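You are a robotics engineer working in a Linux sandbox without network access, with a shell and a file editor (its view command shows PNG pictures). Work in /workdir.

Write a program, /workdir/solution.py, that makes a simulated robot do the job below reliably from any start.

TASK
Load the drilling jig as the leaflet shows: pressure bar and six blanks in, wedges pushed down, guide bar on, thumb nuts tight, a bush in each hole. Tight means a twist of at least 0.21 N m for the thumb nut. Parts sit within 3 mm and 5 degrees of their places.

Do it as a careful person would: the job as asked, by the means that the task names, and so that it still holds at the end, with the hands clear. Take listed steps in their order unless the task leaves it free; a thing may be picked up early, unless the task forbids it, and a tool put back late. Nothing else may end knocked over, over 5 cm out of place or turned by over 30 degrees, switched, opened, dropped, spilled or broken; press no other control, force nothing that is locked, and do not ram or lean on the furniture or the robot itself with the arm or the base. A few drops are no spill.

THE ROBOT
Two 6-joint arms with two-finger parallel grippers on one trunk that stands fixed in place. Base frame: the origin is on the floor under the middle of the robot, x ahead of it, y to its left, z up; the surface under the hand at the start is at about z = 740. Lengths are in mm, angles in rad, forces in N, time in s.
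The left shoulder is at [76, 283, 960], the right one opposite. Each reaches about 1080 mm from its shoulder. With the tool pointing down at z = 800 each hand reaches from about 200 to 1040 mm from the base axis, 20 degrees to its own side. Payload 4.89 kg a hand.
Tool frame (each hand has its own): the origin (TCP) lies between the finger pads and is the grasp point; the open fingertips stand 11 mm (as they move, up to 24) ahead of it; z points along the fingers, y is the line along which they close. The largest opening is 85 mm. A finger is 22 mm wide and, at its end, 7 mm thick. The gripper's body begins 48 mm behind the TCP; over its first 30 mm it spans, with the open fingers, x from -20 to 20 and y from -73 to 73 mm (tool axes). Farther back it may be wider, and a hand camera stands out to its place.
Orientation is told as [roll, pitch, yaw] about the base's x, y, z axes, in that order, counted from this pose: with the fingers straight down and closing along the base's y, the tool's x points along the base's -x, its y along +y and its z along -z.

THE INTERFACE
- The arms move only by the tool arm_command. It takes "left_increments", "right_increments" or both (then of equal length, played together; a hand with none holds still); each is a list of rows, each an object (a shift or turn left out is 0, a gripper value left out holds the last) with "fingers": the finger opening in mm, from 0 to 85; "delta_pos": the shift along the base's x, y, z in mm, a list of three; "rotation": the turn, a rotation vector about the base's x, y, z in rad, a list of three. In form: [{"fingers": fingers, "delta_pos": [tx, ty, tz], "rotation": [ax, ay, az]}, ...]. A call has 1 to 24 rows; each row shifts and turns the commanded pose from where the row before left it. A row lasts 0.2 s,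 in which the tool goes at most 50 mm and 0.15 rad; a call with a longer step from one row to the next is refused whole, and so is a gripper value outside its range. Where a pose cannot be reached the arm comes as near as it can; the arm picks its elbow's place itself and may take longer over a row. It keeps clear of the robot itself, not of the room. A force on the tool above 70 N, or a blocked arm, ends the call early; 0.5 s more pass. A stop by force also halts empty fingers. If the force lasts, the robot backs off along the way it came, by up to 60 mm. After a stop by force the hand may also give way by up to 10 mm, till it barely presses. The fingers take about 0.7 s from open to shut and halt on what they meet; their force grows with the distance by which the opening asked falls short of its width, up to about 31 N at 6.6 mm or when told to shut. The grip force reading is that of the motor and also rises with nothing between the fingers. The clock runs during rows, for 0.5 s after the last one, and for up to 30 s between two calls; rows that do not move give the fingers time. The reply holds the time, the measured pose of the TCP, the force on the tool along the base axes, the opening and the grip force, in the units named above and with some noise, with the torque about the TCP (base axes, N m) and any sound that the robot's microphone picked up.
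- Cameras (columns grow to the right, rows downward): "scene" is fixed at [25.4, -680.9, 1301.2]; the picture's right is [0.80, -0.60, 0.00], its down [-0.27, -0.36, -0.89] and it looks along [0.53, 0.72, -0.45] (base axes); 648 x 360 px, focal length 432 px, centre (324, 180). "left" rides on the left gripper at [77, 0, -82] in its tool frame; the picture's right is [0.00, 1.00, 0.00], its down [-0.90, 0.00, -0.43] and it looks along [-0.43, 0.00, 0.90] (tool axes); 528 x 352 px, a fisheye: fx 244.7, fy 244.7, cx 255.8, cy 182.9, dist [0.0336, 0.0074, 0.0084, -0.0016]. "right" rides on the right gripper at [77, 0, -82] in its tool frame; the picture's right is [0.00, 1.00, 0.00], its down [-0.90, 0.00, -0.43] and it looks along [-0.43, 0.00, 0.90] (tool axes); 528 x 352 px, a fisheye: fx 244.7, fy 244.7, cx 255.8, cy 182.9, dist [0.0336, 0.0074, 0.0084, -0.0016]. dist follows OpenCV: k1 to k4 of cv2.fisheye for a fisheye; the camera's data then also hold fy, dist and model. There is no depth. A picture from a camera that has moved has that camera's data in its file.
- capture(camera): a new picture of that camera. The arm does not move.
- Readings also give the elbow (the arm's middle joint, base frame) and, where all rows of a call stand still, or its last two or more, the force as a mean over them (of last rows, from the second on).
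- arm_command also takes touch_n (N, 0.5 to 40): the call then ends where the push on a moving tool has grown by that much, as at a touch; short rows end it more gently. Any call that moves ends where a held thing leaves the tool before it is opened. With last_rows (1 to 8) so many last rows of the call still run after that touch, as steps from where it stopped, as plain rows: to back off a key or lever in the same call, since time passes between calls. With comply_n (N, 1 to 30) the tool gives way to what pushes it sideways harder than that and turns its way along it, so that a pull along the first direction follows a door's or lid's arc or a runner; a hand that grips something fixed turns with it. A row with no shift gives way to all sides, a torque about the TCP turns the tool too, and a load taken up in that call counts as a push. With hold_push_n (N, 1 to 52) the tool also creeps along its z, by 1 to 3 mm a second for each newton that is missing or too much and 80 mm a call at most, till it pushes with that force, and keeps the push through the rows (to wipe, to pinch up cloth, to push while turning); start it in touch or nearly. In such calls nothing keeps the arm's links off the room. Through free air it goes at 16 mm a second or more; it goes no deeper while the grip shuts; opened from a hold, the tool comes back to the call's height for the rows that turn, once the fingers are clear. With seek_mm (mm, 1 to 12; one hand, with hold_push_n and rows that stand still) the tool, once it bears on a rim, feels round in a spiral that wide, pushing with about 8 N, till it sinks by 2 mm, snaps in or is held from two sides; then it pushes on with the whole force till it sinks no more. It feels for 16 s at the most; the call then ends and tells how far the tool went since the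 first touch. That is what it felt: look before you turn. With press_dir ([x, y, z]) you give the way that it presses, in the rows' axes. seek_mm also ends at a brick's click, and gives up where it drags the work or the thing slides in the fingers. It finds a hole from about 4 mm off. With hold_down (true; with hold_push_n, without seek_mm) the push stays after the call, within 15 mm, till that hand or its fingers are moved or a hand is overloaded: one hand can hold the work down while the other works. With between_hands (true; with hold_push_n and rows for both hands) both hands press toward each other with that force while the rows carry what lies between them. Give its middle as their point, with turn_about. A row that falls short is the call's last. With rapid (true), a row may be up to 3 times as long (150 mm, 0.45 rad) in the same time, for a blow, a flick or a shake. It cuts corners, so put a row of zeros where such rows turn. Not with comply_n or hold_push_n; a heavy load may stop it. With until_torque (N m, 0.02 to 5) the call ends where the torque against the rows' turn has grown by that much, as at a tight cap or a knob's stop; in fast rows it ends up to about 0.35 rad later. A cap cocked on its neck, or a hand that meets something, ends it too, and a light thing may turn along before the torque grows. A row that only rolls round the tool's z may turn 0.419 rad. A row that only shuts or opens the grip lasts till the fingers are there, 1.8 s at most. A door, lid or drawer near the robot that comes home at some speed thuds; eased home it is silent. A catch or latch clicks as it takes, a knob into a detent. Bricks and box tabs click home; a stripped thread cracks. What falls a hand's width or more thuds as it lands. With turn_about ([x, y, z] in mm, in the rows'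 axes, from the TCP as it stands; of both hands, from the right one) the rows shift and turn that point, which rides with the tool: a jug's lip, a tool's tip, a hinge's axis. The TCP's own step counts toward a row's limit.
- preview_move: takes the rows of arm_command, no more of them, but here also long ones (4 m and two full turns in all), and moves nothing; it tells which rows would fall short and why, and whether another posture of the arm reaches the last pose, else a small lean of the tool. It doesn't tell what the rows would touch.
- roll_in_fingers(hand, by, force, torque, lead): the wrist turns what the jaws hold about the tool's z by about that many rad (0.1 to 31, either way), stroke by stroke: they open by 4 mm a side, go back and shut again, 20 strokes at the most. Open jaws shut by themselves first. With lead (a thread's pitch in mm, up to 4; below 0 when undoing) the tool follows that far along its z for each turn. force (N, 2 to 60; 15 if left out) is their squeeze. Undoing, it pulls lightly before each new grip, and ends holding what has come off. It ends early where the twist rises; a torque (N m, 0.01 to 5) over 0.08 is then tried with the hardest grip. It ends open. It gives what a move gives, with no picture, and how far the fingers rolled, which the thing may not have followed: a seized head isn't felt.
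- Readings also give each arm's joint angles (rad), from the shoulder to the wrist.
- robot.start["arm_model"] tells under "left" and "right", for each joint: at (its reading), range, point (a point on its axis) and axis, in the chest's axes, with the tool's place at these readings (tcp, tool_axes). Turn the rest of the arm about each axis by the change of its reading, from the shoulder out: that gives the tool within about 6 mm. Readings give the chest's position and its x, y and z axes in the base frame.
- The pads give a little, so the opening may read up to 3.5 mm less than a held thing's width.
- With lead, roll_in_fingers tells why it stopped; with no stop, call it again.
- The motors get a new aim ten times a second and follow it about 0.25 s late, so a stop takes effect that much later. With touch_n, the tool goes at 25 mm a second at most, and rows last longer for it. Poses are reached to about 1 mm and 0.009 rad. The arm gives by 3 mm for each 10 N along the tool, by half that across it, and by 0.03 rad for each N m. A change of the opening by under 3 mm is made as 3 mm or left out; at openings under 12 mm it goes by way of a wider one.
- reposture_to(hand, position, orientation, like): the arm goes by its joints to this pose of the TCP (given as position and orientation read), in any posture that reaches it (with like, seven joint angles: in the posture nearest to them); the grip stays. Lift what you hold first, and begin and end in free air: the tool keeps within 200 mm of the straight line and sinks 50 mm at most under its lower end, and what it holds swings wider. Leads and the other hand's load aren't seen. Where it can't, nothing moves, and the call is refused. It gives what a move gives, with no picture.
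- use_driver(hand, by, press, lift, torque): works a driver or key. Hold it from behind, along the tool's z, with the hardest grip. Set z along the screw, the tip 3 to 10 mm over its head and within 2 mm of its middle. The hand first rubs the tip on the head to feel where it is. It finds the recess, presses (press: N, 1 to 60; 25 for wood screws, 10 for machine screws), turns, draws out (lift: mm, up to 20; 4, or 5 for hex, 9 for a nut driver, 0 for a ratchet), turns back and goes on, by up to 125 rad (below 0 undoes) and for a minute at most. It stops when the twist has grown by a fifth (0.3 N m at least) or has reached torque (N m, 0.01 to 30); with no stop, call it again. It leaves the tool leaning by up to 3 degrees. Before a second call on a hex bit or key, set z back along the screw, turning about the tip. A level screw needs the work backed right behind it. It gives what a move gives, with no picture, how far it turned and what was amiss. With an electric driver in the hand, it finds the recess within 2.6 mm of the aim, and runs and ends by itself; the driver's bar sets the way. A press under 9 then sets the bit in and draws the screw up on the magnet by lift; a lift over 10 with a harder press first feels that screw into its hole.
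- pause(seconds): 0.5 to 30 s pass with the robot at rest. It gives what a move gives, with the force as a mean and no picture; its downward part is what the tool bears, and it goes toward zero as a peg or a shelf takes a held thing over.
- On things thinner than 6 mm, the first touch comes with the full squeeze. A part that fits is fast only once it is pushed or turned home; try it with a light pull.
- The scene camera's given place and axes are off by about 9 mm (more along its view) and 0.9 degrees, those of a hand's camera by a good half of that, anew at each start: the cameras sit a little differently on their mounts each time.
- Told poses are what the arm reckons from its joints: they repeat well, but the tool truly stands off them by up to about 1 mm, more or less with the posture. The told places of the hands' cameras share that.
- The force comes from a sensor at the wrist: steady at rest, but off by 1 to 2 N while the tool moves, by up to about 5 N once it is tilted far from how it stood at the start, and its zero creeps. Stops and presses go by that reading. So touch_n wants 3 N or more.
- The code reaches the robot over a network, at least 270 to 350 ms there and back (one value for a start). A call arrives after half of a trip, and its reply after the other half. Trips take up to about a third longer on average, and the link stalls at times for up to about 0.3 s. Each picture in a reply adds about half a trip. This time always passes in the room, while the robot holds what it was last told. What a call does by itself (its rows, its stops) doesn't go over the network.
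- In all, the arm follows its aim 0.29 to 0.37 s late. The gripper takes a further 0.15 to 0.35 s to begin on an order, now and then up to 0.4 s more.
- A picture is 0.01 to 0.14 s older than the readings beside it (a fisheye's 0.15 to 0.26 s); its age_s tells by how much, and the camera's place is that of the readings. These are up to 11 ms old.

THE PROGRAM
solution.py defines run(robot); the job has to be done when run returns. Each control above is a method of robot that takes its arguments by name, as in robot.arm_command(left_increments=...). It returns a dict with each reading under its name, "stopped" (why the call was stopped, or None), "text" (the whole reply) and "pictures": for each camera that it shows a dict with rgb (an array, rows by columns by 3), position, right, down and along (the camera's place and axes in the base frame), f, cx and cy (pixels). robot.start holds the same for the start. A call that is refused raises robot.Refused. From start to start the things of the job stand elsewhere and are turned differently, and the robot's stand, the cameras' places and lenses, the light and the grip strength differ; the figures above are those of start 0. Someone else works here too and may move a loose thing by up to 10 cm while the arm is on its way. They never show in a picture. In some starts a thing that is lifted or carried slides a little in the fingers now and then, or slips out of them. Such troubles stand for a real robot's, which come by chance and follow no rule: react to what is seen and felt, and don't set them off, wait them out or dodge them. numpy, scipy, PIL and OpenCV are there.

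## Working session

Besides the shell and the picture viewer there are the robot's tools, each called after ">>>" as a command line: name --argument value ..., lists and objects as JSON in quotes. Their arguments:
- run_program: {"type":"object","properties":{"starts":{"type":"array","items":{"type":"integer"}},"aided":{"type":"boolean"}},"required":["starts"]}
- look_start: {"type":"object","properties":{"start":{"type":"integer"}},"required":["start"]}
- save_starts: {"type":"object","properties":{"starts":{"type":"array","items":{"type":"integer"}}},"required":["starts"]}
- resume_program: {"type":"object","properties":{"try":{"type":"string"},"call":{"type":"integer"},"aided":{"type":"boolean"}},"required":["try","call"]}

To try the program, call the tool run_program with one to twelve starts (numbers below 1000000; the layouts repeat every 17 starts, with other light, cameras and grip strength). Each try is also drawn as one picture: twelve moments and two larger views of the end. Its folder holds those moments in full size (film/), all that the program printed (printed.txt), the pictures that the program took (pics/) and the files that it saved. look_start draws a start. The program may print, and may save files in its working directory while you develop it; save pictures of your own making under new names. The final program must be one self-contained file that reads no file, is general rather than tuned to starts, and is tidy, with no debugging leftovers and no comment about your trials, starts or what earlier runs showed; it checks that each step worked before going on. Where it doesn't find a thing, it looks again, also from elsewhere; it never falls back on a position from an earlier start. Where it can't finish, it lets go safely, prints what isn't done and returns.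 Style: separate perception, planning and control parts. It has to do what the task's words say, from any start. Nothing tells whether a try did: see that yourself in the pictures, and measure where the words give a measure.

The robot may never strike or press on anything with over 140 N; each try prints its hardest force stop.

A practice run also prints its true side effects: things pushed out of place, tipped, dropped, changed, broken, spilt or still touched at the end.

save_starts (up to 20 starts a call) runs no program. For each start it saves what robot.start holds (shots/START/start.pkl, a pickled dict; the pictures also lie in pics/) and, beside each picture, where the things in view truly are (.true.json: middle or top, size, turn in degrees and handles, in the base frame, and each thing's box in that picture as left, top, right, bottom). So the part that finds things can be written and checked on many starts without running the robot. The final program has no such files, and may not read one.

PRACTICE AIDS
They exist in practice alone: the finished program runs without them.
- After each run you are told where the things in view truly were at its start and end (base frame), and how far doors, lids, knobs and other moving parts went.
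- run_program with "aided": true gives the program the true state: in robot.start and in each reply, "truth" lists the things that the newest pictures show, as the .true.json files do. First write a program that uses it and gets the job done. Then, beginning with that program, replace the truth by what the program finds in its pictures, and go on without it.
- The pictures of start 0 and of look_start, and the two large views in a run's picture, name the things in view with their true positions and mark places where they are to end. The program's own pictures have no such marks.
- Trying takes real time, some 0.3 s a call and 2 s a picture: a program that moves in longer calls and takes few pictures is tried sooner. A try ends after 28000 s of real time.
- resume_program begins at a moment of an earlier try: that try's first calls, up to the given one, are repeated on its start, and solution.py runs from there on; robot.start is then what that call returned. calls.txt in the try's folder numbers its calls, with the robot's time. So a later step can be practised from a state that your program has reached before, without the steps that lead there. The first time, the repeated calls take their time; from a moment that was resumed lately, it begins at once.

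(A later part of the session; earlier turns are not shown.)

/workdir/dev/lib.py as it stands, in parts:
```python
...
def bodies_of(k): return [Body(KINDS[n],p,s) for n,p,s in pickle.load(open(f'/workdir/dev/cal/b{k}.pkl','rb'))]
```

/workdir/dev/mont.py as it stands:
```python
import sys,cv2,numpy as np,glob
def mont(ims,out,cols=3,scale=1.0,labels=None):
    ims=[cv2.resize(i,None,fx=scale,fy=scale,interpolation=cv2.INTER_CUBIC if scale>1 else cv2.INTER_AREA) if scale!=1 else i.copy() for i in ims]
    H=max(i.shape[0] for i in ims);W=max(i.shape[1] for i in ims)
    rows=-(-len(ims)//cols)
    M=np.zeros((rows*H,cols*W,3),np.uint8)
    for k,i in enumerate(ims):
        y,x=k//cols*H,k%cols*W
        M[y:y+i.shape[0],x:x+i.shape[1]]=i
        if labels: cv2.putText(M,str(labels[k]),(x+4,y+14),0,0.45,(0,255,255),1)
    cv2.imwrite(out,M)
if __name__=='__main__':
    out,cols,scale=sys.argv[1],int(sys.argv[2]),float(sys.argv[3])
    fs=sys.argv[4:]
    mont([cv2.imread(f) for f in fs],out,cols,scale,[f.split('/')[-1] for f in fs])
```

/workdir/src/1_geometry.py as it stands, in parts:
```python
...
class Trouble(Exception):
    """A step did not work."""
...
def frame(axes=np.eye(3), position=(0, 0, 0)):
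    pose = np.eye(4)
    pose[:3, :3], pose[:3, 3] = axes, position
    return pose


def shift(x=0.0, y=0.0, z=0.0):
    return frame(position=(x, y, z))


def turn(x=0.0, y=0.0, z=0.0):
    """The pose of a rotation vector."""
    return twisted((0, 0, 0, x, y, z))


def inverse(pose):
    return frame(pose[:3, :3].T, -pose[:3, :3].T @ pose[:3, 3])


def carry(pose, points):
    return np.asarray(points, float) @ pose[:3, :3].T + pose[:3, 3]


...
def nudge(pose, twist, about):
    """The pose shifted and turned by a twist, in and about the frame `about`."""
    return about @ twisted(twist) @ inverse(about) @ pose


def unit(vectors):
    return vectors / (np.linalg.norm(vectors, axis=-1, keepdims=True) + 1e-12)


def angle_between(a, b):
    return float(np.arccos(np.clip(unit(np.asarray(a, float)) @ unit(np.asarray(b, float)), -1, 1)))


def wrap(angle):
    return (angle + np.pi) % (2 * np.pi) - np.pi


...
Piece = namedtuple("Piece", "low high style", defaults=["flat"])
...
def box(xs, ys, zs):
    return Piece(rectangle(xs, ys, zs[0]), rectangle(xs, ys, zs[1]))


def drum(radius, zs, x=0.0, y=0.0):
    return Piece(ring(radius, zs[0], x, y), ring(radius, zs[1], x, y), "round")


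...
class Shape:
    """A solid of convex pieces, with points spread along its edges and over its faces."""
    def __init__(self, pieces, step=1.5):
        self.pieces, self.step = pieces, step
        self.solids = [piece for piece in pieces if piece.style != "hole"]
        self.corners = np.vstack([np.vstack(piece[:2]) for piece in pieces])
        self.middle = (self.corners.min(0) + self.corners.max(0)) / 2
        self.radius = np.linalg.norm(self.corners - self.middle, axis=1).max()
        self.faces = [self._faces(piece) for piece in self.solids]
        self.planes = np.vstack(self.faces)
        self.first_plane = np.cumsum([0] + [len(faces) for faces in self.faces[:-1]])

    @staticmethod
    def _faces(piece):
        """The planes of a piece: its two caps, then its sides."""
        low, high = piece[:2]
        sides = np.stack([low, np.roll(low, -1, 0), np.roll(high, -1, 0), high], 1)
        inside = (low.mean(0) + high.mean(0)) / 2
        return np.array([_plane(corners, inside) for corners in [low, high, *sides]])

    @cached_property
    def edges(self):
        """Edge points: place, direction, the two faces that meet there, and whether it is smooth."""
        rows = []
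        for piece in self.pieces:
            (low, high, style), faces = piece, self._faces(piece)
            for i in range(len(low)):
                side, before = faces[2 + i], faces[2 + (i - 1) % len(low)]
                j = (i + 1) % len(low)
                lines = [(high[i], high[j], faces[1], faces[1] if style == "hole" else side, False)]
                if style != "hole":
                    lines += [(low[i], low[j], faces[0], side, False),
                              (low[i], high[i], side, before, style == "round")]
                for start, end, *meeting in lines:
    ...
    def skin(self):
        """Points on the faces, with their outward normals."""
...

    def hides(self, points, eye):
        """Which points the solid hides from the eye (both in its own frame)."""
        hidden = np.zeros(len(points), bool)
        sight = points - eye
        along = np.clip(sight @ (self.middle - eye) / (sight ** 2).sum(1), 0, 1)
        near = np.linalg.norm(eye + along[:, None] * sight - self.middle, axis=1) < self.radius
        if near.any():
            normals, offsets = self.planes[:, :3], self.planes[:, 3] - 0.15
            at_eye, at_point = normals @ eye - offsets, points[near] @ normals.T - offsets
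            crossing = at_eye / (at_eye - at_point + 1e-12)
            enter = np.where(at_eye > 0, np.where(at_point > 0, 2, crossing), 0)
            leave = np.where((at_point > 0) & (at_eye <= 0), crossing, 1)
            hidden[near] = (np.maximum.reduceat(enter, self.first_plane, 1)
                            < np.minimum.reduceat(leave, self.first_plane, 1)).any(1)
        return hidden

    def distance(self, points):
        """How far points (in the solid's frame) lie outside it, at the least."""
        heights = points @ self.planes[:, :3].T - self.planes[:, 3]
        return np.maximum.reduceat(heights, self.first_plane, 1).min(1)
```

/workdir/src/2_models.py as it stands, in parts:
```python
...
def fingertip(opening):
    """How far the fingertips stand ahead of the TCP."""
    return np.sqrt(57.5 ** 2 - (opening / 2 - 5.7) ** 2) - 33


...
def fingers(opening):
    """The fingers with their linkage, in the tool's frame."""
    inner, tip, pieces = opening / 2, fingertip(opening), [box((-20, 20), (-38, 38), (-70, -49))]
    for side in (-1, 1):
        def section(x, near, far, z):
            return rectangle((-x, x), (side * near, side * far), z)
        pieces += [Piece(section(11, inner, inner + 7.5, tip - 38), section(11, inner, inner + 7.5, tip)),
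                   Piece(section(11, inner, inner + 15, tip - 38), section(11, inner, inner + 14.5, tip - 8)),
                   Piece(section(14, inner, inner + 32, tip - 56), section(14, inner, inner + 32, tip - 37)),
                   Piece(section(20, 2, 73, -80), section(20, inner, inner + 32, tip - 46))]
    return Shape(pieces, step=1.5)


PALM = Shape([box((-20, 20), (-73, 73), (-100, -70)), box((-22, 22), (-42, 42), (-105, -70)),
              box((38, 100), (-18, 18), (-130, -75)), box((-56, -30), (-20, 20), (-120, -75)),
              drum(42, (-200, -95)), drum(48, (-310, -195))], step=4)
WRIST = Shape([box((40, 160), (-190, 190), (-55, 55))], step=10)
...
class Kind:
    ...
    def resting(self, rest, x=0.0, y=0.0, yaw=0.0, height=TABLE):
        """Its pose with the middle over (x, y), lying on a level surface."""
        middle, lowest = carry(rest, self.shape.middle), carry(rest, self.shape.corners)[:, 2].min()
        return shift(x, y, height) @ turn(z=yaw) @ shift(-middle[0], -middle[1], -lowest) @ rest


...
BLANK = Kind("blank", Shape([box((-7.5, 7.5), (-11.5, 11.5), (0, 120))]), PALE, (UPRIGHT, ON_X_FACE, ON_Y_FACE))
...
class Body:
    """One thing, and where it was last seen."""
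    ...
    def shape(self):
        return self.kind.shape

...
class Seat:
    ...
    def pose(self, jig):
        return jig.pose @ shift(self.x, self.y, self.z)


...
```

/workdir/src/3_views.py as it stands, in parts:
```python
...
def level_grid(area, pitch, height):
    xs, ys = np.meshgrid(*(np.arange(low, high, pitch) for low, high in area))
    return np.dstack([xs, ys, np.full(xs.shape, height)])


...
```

```bash
cd /workdir; cat > src/5_planning.py <<'E'


# ======================================================================================
# Planning
# ======================================================================================

DOWN = np.diag([-1.0, 1.0, -1.0, 1.0])  # the tool, pointing down and closing along the base's y
AMPLE = 25.0                            # room beyond this is not measured
STEP, SWING = 40.0, 0.14                # the longest shift and turn of a row


def pointing(position, yaw=0.0, lean=(0.0, 0.0)):
    """A pose of the tool: pointing down, yawed, and then leant about the base's x and y."""
    return shift(*position) @ turn(*lean) @ turn(z=yaw) @ DOWN


def slant(tool):
    return angle_between(tool[:3, 2], (0, 0, -1))


class Reach:
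    """What one arm can reach, and where its wrist then lies."""

    def __init__(self, base):
        self.base, self.side = base, np.sign(base[1])

    def wrist(self, tool):
        """The wrist's frame: x along its link toward the elbow, y square to the arm's plane."""
        centre = carry(tool, (0, 0, -242))
        x, y = (centre - self.base)[:2]
        bearing = np.arctan2(y, x) + self.side * np.arcsin(min(134 / np.hypot(x, y), 1))
        across = np.array([-np.sin(bearing), np.cos(bearing), 0])
        link = unit(np.cross(across, tool[:3, 2]))
        return frame(np.c_[link, across, np.cross(link, across)], centre)

    def roll(self, tool):
        """The angle of the last joint."""
        x, y, _ = self.wrist(tool)[:3, 0] @ tool[:3, :3]
        return np.arctan2(y, x)

    def can(self, tool):
        stretch = np.linalg.norm(carry(self.wrist(tool), (100, 134 * self.side, 0)) - self.base)
        return 135 < stretch < 805 and abs(self.roll(tool)) < 2.7

    def coordinates(self, tool):
        """Place, yaw and lean of a pose, with the yaw counted the way that the wrist turns."""
        lean = unit(np.cross((0, 0, -1), tool[:3, 2])) * slant(tool)
        level, across = turn(*-lean) @ tool @ DOWN, self.wrist(tool)[:3, 1]
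        bearing = np.arctan2(-across[0], across[1])
        return np.r_[tool[:3, 3], bearing + wrap(np.arctan2(level[1, 0], level[0, 0]) - bearing), lean[:2]]

    def between(self, start, end, step=STEP):
        """Poses, a row apart, from after `start` up to `end`."""
        a, b = self.coordinates(start), self.coordinates(end)
        rows = max(np.linalg.norm(b[:3] - a[:3]) / step, (abs(b[3] - a[3]) + np.linalg.norm(b[4:] - a[4:])) / SWING)
        return [pointing(c[:3], c[3], c[4:]) for c in np.linspace(a, b, int(rows) + 2)[1:]]


def room(points, bodies):
    """How much room some points have to the bodies."""
    least = AMPLE
    for body in bodies:
        local = carry(inverse(body.pose), points)
        local = local[(np.abs(local - body.shape.middle) < body.shape.size / 2 + least).all(1)]
        if len(local):
            least = min(least, body.shape.distance(local).min())
    return least


def hand_room(reach, tool, opening, bodies):
    """The room of the hand, with an allowance for the parts of it that are known less well."""
    tips = carry(tool, fingers(round(opening)).skin[0])
    rest = np.vstack([carry(tool, PALM.skin[0]), carry(reach.wrist(tool), WRIST.skin[0])])
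    return min(room(tips, bodies), room(rest, bodies) - 5, rest[:, 2].min() - TABLE - 10)


def lowest(tool, opening):
    return carry(tool, fingers(round(opening)).corners)[:, 2].min()


def is_free(reach, tool, opening, bodies, load=None):
    """Whether the hand, and the points of a load in the tool's frame, are well clear of everything."""
    if lowest(tool, opening) < TABLE + 45 or hand_room(reach, tool, opening, bodies) < 12:
        return False
    points = None if load is None else carry(tool, load)
    return points is None or (points[:, 2].min() > TABLE + 40 and room(points, bodies) > 15)


def route(reach, start, goal, opening, bodies, load=None):
    """The corners of a way that goes straight up, across as low as is clear, and straight down."""
    for height in max(start[2, 3], goal[2, 3]) + np.arange(0, 420, 20):
        up, over = (shift(z=height - pose[2, 3]) @ pose for pose in (start, goal))
        if all(is_free(reach, pose, opening, bodies, load) for pose in [up, *reach.between(up, over, 25)]):
            return [up, over, goal]
    raise Trouble("there is no clear way")


def looks_at(reach, mount, target, distance, attitudes, bodies):
    """Free poses, one for each yaw and lean that allows it, whose camera has the target in sight."""
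    poses = []
    for yaw, *lean in attitudes:
        tool = pointing((0, 0, 0), yaw, lean)
        tool[:3, 3] = target - carry(tool, mount[:3, 3] + distance * np.array([-0.26, 0, 0.966]))
        if reach.can(tool) and is_free(reach, tool, 85, bodies):
            poses.append(tool)
    return poses


def in_sight(point, eye, bodies):
    return not any(body.shape.hides(*(carry(inverse(body.pose), p) for p in (point[None], eye)))[0] for body in bodies)


# A hold closes along `axis` of the part on a width; the fingertips pass the `anchor` by one of the
# `depths`; the tool comes from the part's top and is leant round the axis by one of the `leans` (degrees).
Hold = namedtuple("Hold", "axis width anchor depths leans cost")
Grip = namedtuple("Grip", "tool width lean cost")

X, Y, Z = np.eye(3)
SLANTS, SIDEWAYS = (0, 30, -30, 38, -38, 45, -45, 52, -52), (90, -90, 77, -77)
ROUND = (135, -135, 180, 128, -128, 142, -142)
HOLDS = {
    BAR: [Hold(Y, 18, (x, 0, 40), (6, 2), (0,), abs(x + 12) / 40) for x in (-12, 0, 40, -40, 70, -70)]
         + [Hold(Z, 50, (x, 0, 25), (6,), (0, 180), 2) for x in (0, 40, -40)],
    BLANK: [Hold(X, 15, (0, y, 108), (5, 1), SLANTS, abs(y) / 4) for y in (0, 3, -3)]
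           + [Hold(Y, 23, (x, 0, 108), (5, 1, -2), SLANTS, 1 + abs(x) / 4) for x in (0, 3, -3)]
           + [Hold(axis, width, (0, 0, z), (5,), (90, -90), 1) for axis, width in ((X, 15), (Y, 23)) for z in (60, 95)],
    WEDGE: [Hold(X, 25, (0, y, 69), (5, 1, -2), SLANTS, abs(y) / 4) for y in (0, 3, -3)]
           + [Hold(Y, 14.8, (0, 0, 69), (5, 1), SLANTS, 1.5), Hold(X, 25, (0, 0, 55), (4,), (87, -87), 1),
              Hold(Y, 13.5, (0, 0, 55), (5,), (90, -90), 1.5)],
    GUIDE: [Hold(Y, 30, (x, 0, 8), (5.5, 2), (0,), abs(x) / 25) for x in (0, 17, -17, 34, -34, 55, -55)],
    NUT: [Hold(Y, 29.7, (0, 0, 10), (5, 1, -2), SLANTS + SIDEWAYS + ROUND, 0)],
    BUSH: [Hold(X, 18, (0, 0, 20.5), (3.8, 2), SLANTS + SIDEWAYS + ROUND, 0),
           Hold(X, 18, (0, 0, 17), (0, -1.5), SLANTS[1:], 0.1), Hold(Z, 26, (0, 0, 13), (3,), (0, 180), 2)],
}


@lru_cache(maxsize=None)
def grips(kind):
    """All the ways to grip a kind, the better ones first; `tool` is in the part's frame."""
    found = []
    for hold in HOLDS[kind]:
        for depth, lean in itertools.product(hold.depths, np.radians(hold.leans)):
            along = carry(turn(*hold.axis * lean), -Y if hold.axis is Z else -Z)
            axes = np.c_[np.cross(hold.axis, along), hold.axis, along]
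            found.append(Grip(frame(axes, hold.anchor + along * (depth - fingertip(hold.width))), hold.width,
                              abs(lean), hold.cost + 0.15 * (hold.depths[0] - depth) + 0.3 * min(abs(lean), 1)))
    return sorted(found, key=lambda grip: grip.cost)


@lru_cache(maxsize=None)
def likenesses(kind):
    """The turns of a part in its own frame that change nothing."""
    spins = [turn(z=angle) for angle in np.arange(0, 2 * np.pi - 1e-6, kind.period or np.pi / 12)]
    if kind in (BAR, BLANK, GUIDE):
        spins += [nudge(spin, (0, 0, 0, np.pi, 0, 0), shift(*kind.shape.middle)) for spin in spins]
    return spins


# A stance is a pose of the part (one of its likenesses) for the grip, and an opening that has room there.
Stance = namedtuple("Stance", "pose opening cost")
Move = namedtuple("Move", "grip pick place")


def best_stance(reach, mount, kind, pose, grip, bodies, gaps, least_room, yaw=None):
    """The best way to have the hand, opened by one of the gaps, round a part at this pose."""
    best = Stance(None, None, np.inf)
    for likeness in likenesses(kind):
        tool = pose @ likeness @ grip.tool
        if tool[2, 2] > -0.6 or abs(tool[2, 1]) > 0.24 or lowest(tool, grip.width) < TABLE + 1 or not reach.can(tool):
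            continue
        cost = 0.5 * slant(tool) ** 2 + 0.05 * abs(reach.roll(tool))
        if yaw is not None:
            cost += 0.05 * abs(reach.coordinates(tool)[3] - yaw)
        if not in_sight(carry(tool, (0, 0, fingertip(grip.width) - 4)), carry(shift(z=50) @ tool, mount[:3, 3]), bodies):
            cost += 1.0
        for gap in gaps:
            if cost + 0.1 * (gaps[0] - gap) < best.cost:
                clearance = hand_room(reach, tool, grip.width + gap, bodies)
                total = cost + 0.1 * (gaps[0] - gap) + 3 / (1 + max(clearance - least_room, 0)) ** 1.2
                if clearance >= least_room and total < best.cost:
                    best = Stance(pose @ likeness, grip.width + gap, total)
    return best


def plan_move(reach, mount, part, goals, bodies, most_lean):
    """The best move of a part to one of the goals, or None."""
    best, least = None, np.inf
    for grip in grips(part.kind):
        if grip.cost >= least:
            break
        if grip.lean > most_lean:
            continue
        pick = best_stance(reach, mount, part.kind, part.pose, grip, bodies, (14, 10, 7), 1.5)
        if grip.cost + pick.cost < least:
            yaw = reach.coordinates(pick.pose @ grip.tool)[3]
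            for goal in goals:
                place = best_stance(reach, mount, part.kind, goal, grip, bodies, (10, 7, 4.5), 0.2, yaw)
                if grip.cost + pick.cost + place.cost < least:
                    best, least = Move(grip, pick, place), grip.cost + pick.cost + place.cost
    return best


def free_spot(reach, kind, near, bodies):
    """An open place on the front of the bench, on this arm's side."""
    spots = level_grid(((400, 640), (-480, 0) if reach.side < 0 else (-100, 320)), 20, TABLE + 5).reshape(-1, 3)
    space = np.min([body.distance(spots) for body in bodies], axis=0)
    return spots[np.argmax(np.minimum(space, kind.shape.radius + 130) - 0.05 * np.linalg.norm(spots - near, axis=1))]


def plan_setting_down(reach, mount, part, bodies):
    """A move to an open place, which stands the part up as far as one move can; or None."""
    x, y, _ = free_spot(reach, part.kind, part.middle, bodies)
    for rest in sorted(part.kind.rests, key=lambda rest: -rest[2, 2]):
        goals = [part.kind.resting(rest, x, y, yaw) for yaw in np.arange(8) * np.pi / 4]
        goals = [goal for goal in goals if room(carry(goal, part.shape.skin[0]), bodies) > 8]
        move = plan_move(reach, mount, part, goals[:1] if part.kind.period == 0 and rest is UPRIGHT else goals,
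                         bodies, np.pi)
        if move:
            return move
    return None
E
python3 - <<'E'
s=open('/workdir/src/1_geometry.py').read()
s=s.replace('''        self.radius = np''','''        self.size = np.ptp(self.corners, axis=0)
        self.radius = np''')
open('/workdir/src/1_geometry.py','w').write(s)
E
cat > /tmp/a.py <<'E'
exec(open('/workdir/dev/lib.py').read())
cv2.setNumThreads(1)
R={'left':Reach(np.array([60,420,960.])),'right':Reach(np.array([60,-420,960.]))}
mount=shift(77,0,-81.5)
print([len(x.skin[0]) for x in (fingers(30),PALM,WRIST)], R['left'].coordinates(pointing((635,352,1123))), R['left'].roll(pointing((635,352,1123))), R['left'].wrist(pointing((635.1,352.1,1123.7)))[:3,3])
for k in map(int,sys.argv[1:]):
    B=bodies_of(k); jig=B[0]; loose=B[4:]; t=time.process_time(); s=f'{k}: '
    for seat in SEATS:
        P=[b for b in loose if b.kind is seat.kind]
        if not P: s+=' MISSING'; continue
        part=P[0]; loose.remove(part); B.remove(part); r=R['left' if seat.kind in(BLANK,WEDGE) else 'right']
        m=plan_move(r,mount,part,[seat.pose(jig)],B,0.8 if seat.kind in(BLANK,WEDGE) else 0)
        tag=''
        if m is None: m=plan_setting_down(r,mount,part,B); tag='DOWN'
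        if m is None: s+=f' {seat.kind.name[:3]} NONE'
        else:
            a,b=m.pick.pose@m.grip.tool,m.place.pose@m.grip.tool
            s+=f' |{seat.kind.name[:2]}{tag} {m.grip.cost:.1f} {m.pick.cost:.1f} {m.place.cost:.1f} y{np.degrees(r.coordinates(a)[3]):.0f}>{np.degrees(r.coordinates(b)[3]):.0f}'+(f' o{m.pick.opening:.0f}/{m.place.opening:.0f}' if k<2 else '')+(f' sl{np.degrees(slant(a)):.0f}/{np.degrees(slant(b)):.0f} {b[:3,3].round()}' if tag else '')
        B.append(Body(seat.kind,seat.pose(jig)))
    print(s,round(time.process_time()-t),'s')
E
export OMP_NUM_THREADS=1 OPENBLAS_NUM_THREADS=1; python3 /tmp/a.py 0 8 13 9 > /tmp/o0 & python3 /tmp/a.py 1 5 6 11 >/tmp/o1; wait; cat /tmp/o0 /tmp/o1
```

```text
[6610, 2484, 540] [ 635.  352. 1123.   -0.    0.    0.] -0.11583396516696651 [ 635.1  352.1 1365.7]
0:  |pr 0.0 0.2 0.5 y129>90 o32/28 |bl 0.2 0.2 0.5 y2>-0 o29/25 |bl 0.0 0.1 1.5 y2>-0 o29/20 |bl 0.0 0.1 1.5 y2>-0 o29/20 |bl 1.0 0.2 0.2 y-88>-90 o37/33 |bl 0.0 0.1 1.5 y2>-0 o29/20 |bl 1.0 0.2 0.2 y-88>-90 o37/33 |we 0.0 0.1 0.5 y2>-0 o39/35 |we 0.0 0.1 0.5 y2>-0 o39/35 |gu 1.4 0.6 0.4 y-4>90 o44/40 |th 0.0 0.1 0.3 y-24>-0 o44/40 |th 0.0 0.2 0.3 y42>45 o44/40 |bu 0.3 0.1 0.5 y-0>30 o32/28 |bu 0.3 0.1 0.5 y30>45 o32/28 |bu 0.3 0.1 0.6 y15>45 o32/28 |bu 0.3 0.1 0.6 y30>45 o32/28 |bu 0.3 0.1 0.6 y-0>45 o32/28 |bu 0.3 0.4 0.6 y150>120 o32/28 20 s
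8:  |pr 0.0 0.1 0.5 y96>90 |bl 0.0 0.1 0.9 y-20>-0 |bl 1.0 0.1 0.2 y70>90 |bl 0.0 0.1 1.5 y-20>-0 |bl 0.0 0.1 1.5 y-20>-0 |bl 0.0 0.1 1.5 y-20>-0 |bl 1.0 0.1 0.2 y71>90 |we 0.0 0.1 0.5 y-20>-0 |we 0.0 0.1 0.5 y-20>-0 |gu 0.7 1.3 0.4 y0>90 |th 0.0 0.1 0.3 y4>-0 |th 0.0 0.1 0.3 y-3>-0 |bu 0.3 0.1 0.6 y-15>-0 |bu 0.3 0.1 0.6 y-0>45 |bu 0.3 0.1 0.6 y-0>45 |bu 0.3 0.1 0.6 y-15>45 |bu 0.3 0.1 0.6 y30>45 |buDOWN 0.2 0.3 0.4 y1>45 sl32/45 [430. -30. 775.] 22 s
13:  |pr 0.0 0.1 0.6 y4>90 |bl 0.0 0.1 0.9 y14>-0 |bl 1.0 0.2 0.2 y-76>-90 |bl 0.0 0.1 1.5 y14>-0 |bl 0.0 0.1 1.5 y14>-0 |bl 0.0 0.1 1.5 y14>-0 |bl 1.0 0.2 0.2 y-76>-90 |we 0.0 0.1 0.5 y14>-0 |we 0.0 0.1 0.5 y14>-0 |gu 2.2 0.1 0.4 y-0>90 |th 0.0 0.1 0.3 y4>-0 |th 0.0 0.1 0.3 y3>-0 |bu 0.3 0.1 0.6 y-15>-0 |bu 0.3 0.1 0.5 y30>45 |bu 0.3 0.3 0.6 y150>120 |buDOWN 0.2 0.3 0.2 y-15>-15 sl30/30 [ 490. -103.  778.] |bu 0.3 0.1 0.6 y-0>45 |buDOWN 0.2 0.3 0.3 y60>-15 sl30/30 [ 610. -477.  778.] 41 s
9:  |pr 0.0 0.1 0.6 y7>90 |bl 0.2 0.2 0.5 y3>-0 |bl 0.0 0.1 1.5 y3>-0 |bl 0.0 0.1 1.5 y3>-0 |bl 1.0 0.2 0.2 y-87>-90 |bl 0.0 0.1 1.5 y3>-0 |bl 1.0 0.2 0.2 y-87>-90 |we 0.0 0.1 0.5 y3>-0 |we 0.0 0.1 0.5 y3>-0 |gu 0.0 0.2 0.4 y-67>-90 |th 0.0 0.6 0.3 y121>90 |th 0.0 0.1 0.3 y9>-0 |bu 0.3 0.1 0.6 y-30>-15 |bu 0.3 0.1 0.6 y0>45 |bu 0.3 0.1 0.6 y-15>45 |bu 0.3 0.1 0.6 y-15>45 |bu 0.3 0.9 0.6 y150>120 |bu 0.3 0.1 0.6 y60>45 19 s
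[6610, 2484, 540] [ 635.  352. 1123.   -0.    0.    0.] -0.11583396516696651 [ 635.1  352.1 1365.7]
1:  |pr 0.0 0.1 0.5 y89>90 o32/28 |bl 0.0 0.1 0.9 y20>-0 o29/22 |bl 1.0 0.1 0.2 y-69>-90 o37/33 |bl 0.0 0.1 1.5 y20>-0 o29/20 |bl 0.0 0.1 1.5 y20>-0 o29/20 |bl 0.0 0.1 1.5 y20>-0 o29/20 |bl 1.0 0.1 0.2 y-70>-90 o37/33 |we 0.0 0.1 0.5 y20>-0 o39/35 |we 0.0 0.1 0.5 y20>-0 o39/35 |gu 0.0 0.1 0.3 y99>90 o44/40 |th 0.0 0.1 0.3 y14>-0 o44/40 |th 0.0 0.1 0.3 y-3>-0 o44/40 |bu 0.3 0.1 0.5 y0>15 o32/28 |bu 0.3 0.1 0.6 y-0>45 o32/28 |bu 0.3 0.1 0.6 y0>45 o32/28 |bu 0.3 0.1 0.6 y-15>45 o32/28 |bu 0.3 0.2 0.6 y150>135 o32/28 |buDOWN 0.3 0.3 0.1 y-32>-0 o32/28 sl13/13 [ 617. -400.  770.] 18 s
5:  |pr 0.0 0.1 0.6 y-6>90 |bl 0.2 0.4 0.5 y-27>0 |bl 1.0 0.1 0.2 y63>90 |bl 0.0 0.1 1.5 y-27>0 |bl 0.0 0.1 1.5 y-27>0 |bl 0.0 0.1 1.5 y-27>0 |bl 1.0 0.1 0.2 y63>90 |we 0.0 0.1 0.6 y-27>0 |we 0.0 0.1 0.6 y-27>0 |gu 1.4 0.3 0.4 y2>90 |th 0.0 0.1 0.3 y17>45 |th 0.0 0.1 0.3 y-1>0 |bu 0.3 0.1 0.5 y-0>0 |bu 0.3 0.1 0.6 y15>45 |bu 0.3 0.2 0.6 y-90>-90 |bu 0.3 3.1 0.6 y120>45 |bu 0.3 0.2 0.6 y150>135 |bu 0.3 0.1 0.5 y45>45 19 s
6:  |pr 0.0 0.3 0.5 y-100>-90 |bl 0.2 0.2 0.5 y18>0 |bl 0.0 0.1 1.5 y18>0 |bl 0.0 0.1 1.5 y18>0 |bl 1.0 0.1 0.2 y-72>-90 |bl 0.0 0.1 1.5 y18>0 |bl 1.0 0.1 0.2 y-72>-90 |we 0.0 0.1 0.5 y18>0 |we 0.2 0.3 0.3 y18>0 |gu 1.4 0.5 0.4 y-2>90 |th 0.0 0.1 0.3 y44>45 |th 0.0 0.2 0.3 y-50>-45 |bu 0.3 0.1 0.6 y-15>-15 |bu 0.3 0.1 0.6 y15>45 |bu 0.3 0.1 0.6 y-0>45 |bu 0.3 0.1 0.6 y-0>45 |bu 0.3 0.2 0.6 y60>45 |bu 0.3 0.2 0.6 y150>120 19 s
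11:  |pr 0.0 0.1 0.5 y110>90 |bl 0.2 0.2 0.5 y11>0 |bl 0.0 0.1 1.5 y11>0 |bl 0.0 0.1 1.5 y11>0 |bl 1.0 0.2 0.2 y-79>-90 |bl 0.0 0.1 1.5 y11>0 |bl 1.0 0.2 0.2 y-79>-90 |we 0.2 0.2 0.3 y11>0 |we 0.2 0.5 0.3 y11>0 |gu 2.2 0.1 0.4 y-0>90 |th 0.0 0.1 0.3 y-21>0 |th 0.0 0.4 0.3 y22>0 |bu 0.3 0.1 0.6 y-15>-15 |bu 0.3 0.1 0.6 y0>45 |bu 0.3 0.1 0.6 y15>45 |bu 0.3 0.1 0.6 y-0>45 |bu 0.3 0.1 0.6 y30>45 |bu 0.3 0.1 0.6 y30>45 18 s
```

```bash
cd /workdir; python3 - <<'E'
s=open('src/1_geometry.py').read()
s=s.replace('''    def hides(self''','''    @cached_property
    def cloud(self):
        """Points all over it."""
        return np.vstack([self.corners, self.edges[0][~self.edges[4]], self.skin[0]])

    def hides(self''')
open('src/1_geometry.py','w').write(s)
s=open('src/2_models.py').read()
s=s.replace('''                   Piece(section(20, 2, 73, -80), section(20, inner, inner + 32, tip - 46))]
    return Shape(pieces, step=1.5)''','''                   Piece(section(20, 2, knuckle, -68), section(20, inner, inner + 32, tip - 46)),
                   Piece(section(20, 2, knuckle, -80), section(20, 2, knuckle, -68))]
    return Shape(pieces, step=3.5)''').replace('''    inner, tip, pieces = opening / 2, fingertip(opening), [box((-20, 20), (-38, 38), (-70, -49))]
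''','''    inner, tip, knuckle = opening / 2, fingertip(opening), 64.5 + 0.11 * opening
    pieces = [box((-20, 20), (-38, 38), (-70, -49))]
''').replace("box((-20, 20), (-73, 73), (-100, -70)), box((-22, 22), (-42, 42), (-105, -70)),","box((-17, 17), (-64, 64), (-100, -80)), box((-22, 22), (-42, 42), (-105, -70)),").replace("drum(42, (-200, -95))","drum(39, (-200, -100))").replace("(-310, -195))], step=4)","(-310, -195))], step=6)")
open('src/2_models.py','w').write(s)
s=open('src/5_planning.py').read()
s=s.replace(".skin[0]",".cloud")
s=s.replace('''                clearance = hand_room(reach, tool, grip.width + gap, bodies)
                total = cost + 0.1 * (gaps[0] - gap) + 3 / (1 + max(clearance - least_room, 0)) ** 1.2
                if clearance >= least_room and total < best.cost:
''','''                beside = hand_room(reach, shift(z=4) @ tool, grip.width + gap, bodies)
                total = cost + 0.1 * (gaps[0] - gap) + 3 / (1 + max(beside - least_room, 0)) ** 1.2
                if total < best.cost and hand_room(reach, tool, grip.width + gap, bodies) >= least_room:
''')
s=s.replace("SLANTS, SIDEWAYS = (0, 30,","SLANTS, SIDEWAYS = (0, 15, -15, 30,")
s=s.replace('''    BLANK: [Hold(X, 15, (0, y, 108), (5, 1), SLANTS, abs(y) / 4) for y in (0, 3, -3)]
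           + [Hold(Y, 23, (x, 0, 108), (5, 1, -2), SLANTS, 1 + abs(x) / 4) for x in (0, 3, -3)]
''','''    BLANK: [Hold(Y, 23, (x, 0, 108), (6, 1, -2), SLANTS, abs(x) / 4) for x in (0, 3, -3)]
           + [Hold(X, 15, (0, y, 108), (5, 1), SLANTS, 0.8 + abs(y) / 4) for y in (0, 3, -3)]
''').replace("(3.8, 2), SLANTS","(3.4, 1.5), SLANTS").replace("+ 0.3 * min(abs(lean), 1)))","+ 0.5 * (lean != 0) + 0.3 * min(abs(lean), 1)))")
open('src/5_planning.py','w').write(s)
E
sed -i 's/x.skin\[0\]/x.cloud/' /tmp/a.py
export OMP_NUM_THREADS=1 OPENBLAS_NUM_THREADS=1; python3 /tmp/a.py 0 8 13  > /tmp/o0 & python3 /tmp/a.py 1 5  11 >/tmp/o1; wait; cat /tmp/o0 /tmp/o1
```

```text
[2822, 1902, 792] [ 635.  352. 1123.   -0.    0.    0.] -0.11583396516696651 [ 635.1  352.1 1365.7]
0:  |pr 0.0 0.2 0.5 y129>90 o32/28 |bl 0.0 0.9 0.1 y-88>-90 o33/33 |bl 0.0 0.9 0.2 y-88>-90 o37/33 |bl 0.0 0.9 0.2 y-88>-90 o37/33 |bl 0.0 0.2 0.2 y-88>-90 o37/33 |bl 0.0 0.9 0.2 y-88>-90 o37/33 |bl 0.0 0.2 0.2 y-88>-90 o37/33 |we 0.0 0.1 0.5 y2>-0 o39/35 |we 0.0 0.1 0.5 y2>-0 o39/35 |gu 1.4 0.3 0.4 y-4>90 o44/40 |th 0.0 0.1 0.2 y-24>-0 o44/40 |th 0.0 0.1 0.2 y42>45 o44/40 |bu 0.0 0.1 0.3 y-0>-0 o32/28 |bu 0.0 0.1 0.3 y30>60 o32/28 |bu 0.0 0.1 0.4 y15>60 o32/28 |bu 0.0 0.1 0.4 y30>60 o32/28 |bu 0.0 0.1 0.4 y-0>60 o32/28 |bu 0.0 0.4 0.4 y180>60 o32/28 8 s
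8:  |pr 0.0 0.1 0.5 y96>90 |bl 0.0 0.9 0.2 y70>90 |bl 0.0 0.1 0.2 y70>90 |bl 0.0 0.9 0.2 y70>90 |bl 0.0 0.9 0.2 y70>90 |bl 0.0 0.9 0.2 y70>90 |bl 0.0 0.1 0.2 y71>90 |we 0.0 0.1 0.5 y-20>-0 |we 0.0 0.1 0.5 y-20>-0 |gu 0.0 1.3 0.4 y0>90 |th 0.0 0.1 0.2 y4>-0 |th 0.0 0.1 0.2 y-3>-0 |bu 0.0 0.1 0.3 y-15>-0 |bu 0.0 0.1 0.4 y-0>60 |bu 0.0 0.1 0.4 y-0>60 |bu 0.0 0.1 0.4 y-15>60 |bu 0.0 0.1 0.4 y30>60 |buDOWN 0.7 0.3 0.4 y1>45 sl32/45 [431. -29. 775.] 11 s
13:  |pr 0.0 0.1 0.6 y4>90 |bl 0.0 0.9 0.1 y-76>-90 |bl 0.0 0.2 0.2 y-76>-90 |bl 0.0 0.9 0.2 y-76>-90 |bl 0.0 0.9 0.2 y-76>-90 |bl 0.0 0.9 0.2 y-76>-90 |bl 0.0 0.2 0.2 y-76>-90 |we 0.0 0.1 0.5 y14>-0 |we 0.0 0.1 0.5 y14>-0 |gu 1.4 0.4 0.4 y-0>90 |th 0.0 0.1 0.2 y4>-0 |th 0.0 0.1 0.2 y3>-0 |bu 0.0 0.1 0.3 y-15>-0 |bu 0.0 0.1 0.3 y30>60 |bu 0.0 0.3 0.4 y150>120 |buDOWN 0.6 0.3 0.2 y135>30 sl15/15 [ 475. -103.  781.] |bu 0.0 0.1 0.4 y-0>60 |buDOWN 0.7 0.3 0.3 y75>-15 sl30/30 [ 610. -477.  779.] 37 s
[2822, 1902, 792] [ 635.  352. 1123.   -0.    0.    0.] -0.11583396516696651 [ 635.1  352.1 1365.7]
1:  |pr 0.0 0.1 0.5 y89>90 o32/28 |bl 0.0 0.9 0.1 y-70>-90 o33/33 |bl 0.0 0.1 0.2 y-69>-90 o37/33 |bl 0.0 0.9 0.2 y-70>-90 o37/33 |bl 0.0 0.9 0.2 y-70>-90 o37/33 |bl 0.0 0.9 0.2 y-70>-90 o33/33 |bl 0.0 0.1 0.2 y-70>-90 o37/33 |we 0.0 0.1 0.5 y20>-0 o39/35 |we 0.0 0.1 0.5 y20>-0 o39/35 |gu 0.0 0.1 0.3 y99>90 o44/40 |th 0.0 0.1 0.2 y14>-0 o44/40 |th 0.0 0.1 0.2 y-3>-0 o44/40 |bu 0.0 0.1 0.3 y0>-0 o32/28 |bu 0.0 0.1 0.4 y-0>60 o32/28 |bu 0.0 0.1 0.4 y0>60 o32/28 |bu 0.0 0.1 0.4 y-15>60 o32/28 |bu 0.0 0.2 0.4 y150>60 o32/28 |buDOWN 0.8 0.2 0.2 y148>90 o32/28 sl0/0 [ 620. -393.  771.] 9 s
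5:  |pr 0.0 0.1 0.6 y-6>90 |bl 0.0 0.9 0.2 y63>90 |bl 0.0 0.1 0.2 y63>90 |bl 0.0 0.9 0.2 y63>90 |bl 0.0 0.9 0.2 y63>90 |bl 0.0 0.9 0.2 y63>90 |bl 0.0 0.1 0.2 y63>90 |we 0.0 0.1 0.6 y-27>0 |we 0.0 0.1 0.6 y-27>0 |gu 1.4 0.3 0.4 y2>90 |th 0.0 0.1 0.2 y17>45 |th 0.0 0.1 0.2 y-1>0 |bu 0.0 0.1 0.3 y-0>0 |bu 0.0 0.1 0.4 y15>60 |bu 0.0 0.2 0.4 y-90>-90 |bu 0.3 1.5 0.3 y30>60 |bu 0.0 0.2 0.4 y150>60 |bu 0.0 0.1 0.3 y60>60 8 s
11:  |pr 0.0 0.1 0.5 y110>90 |bl 0.0 0.9 0.1 y-79>-90 |bl 0.0 0.9 0.2 y-79>-90 |bl 0.0 0.8 0.2 y-79>-90 |bl 0.0 0.2 0.2 y-79>-90 |bl 0.0 0.9 0.2 y-79>-90 |bl 0.0 0.2 0.2 y-79>-90 |we 0.0 0.2 0.5 y11>0 |we 0.0 0.3 0.5 y11>0 |gu 1.4 0.4 0.4 y-0>90 |th 0.0 0.1 0.2 y-21>0 |th 0.0 0.6 0.2 y22>0 |bu 0.0 0.1 0.3 y-15>0 |bu 0.0 0.1 0.4 y0>60 |bu 0.0 0.1 0.4 y15>60 |bu 0.0 0.1 0.4 y-0>60 |bu 0.0 0.1 0.4 y30>60 |bu 0.0 0.1 0.4 y30>60 6 s
```

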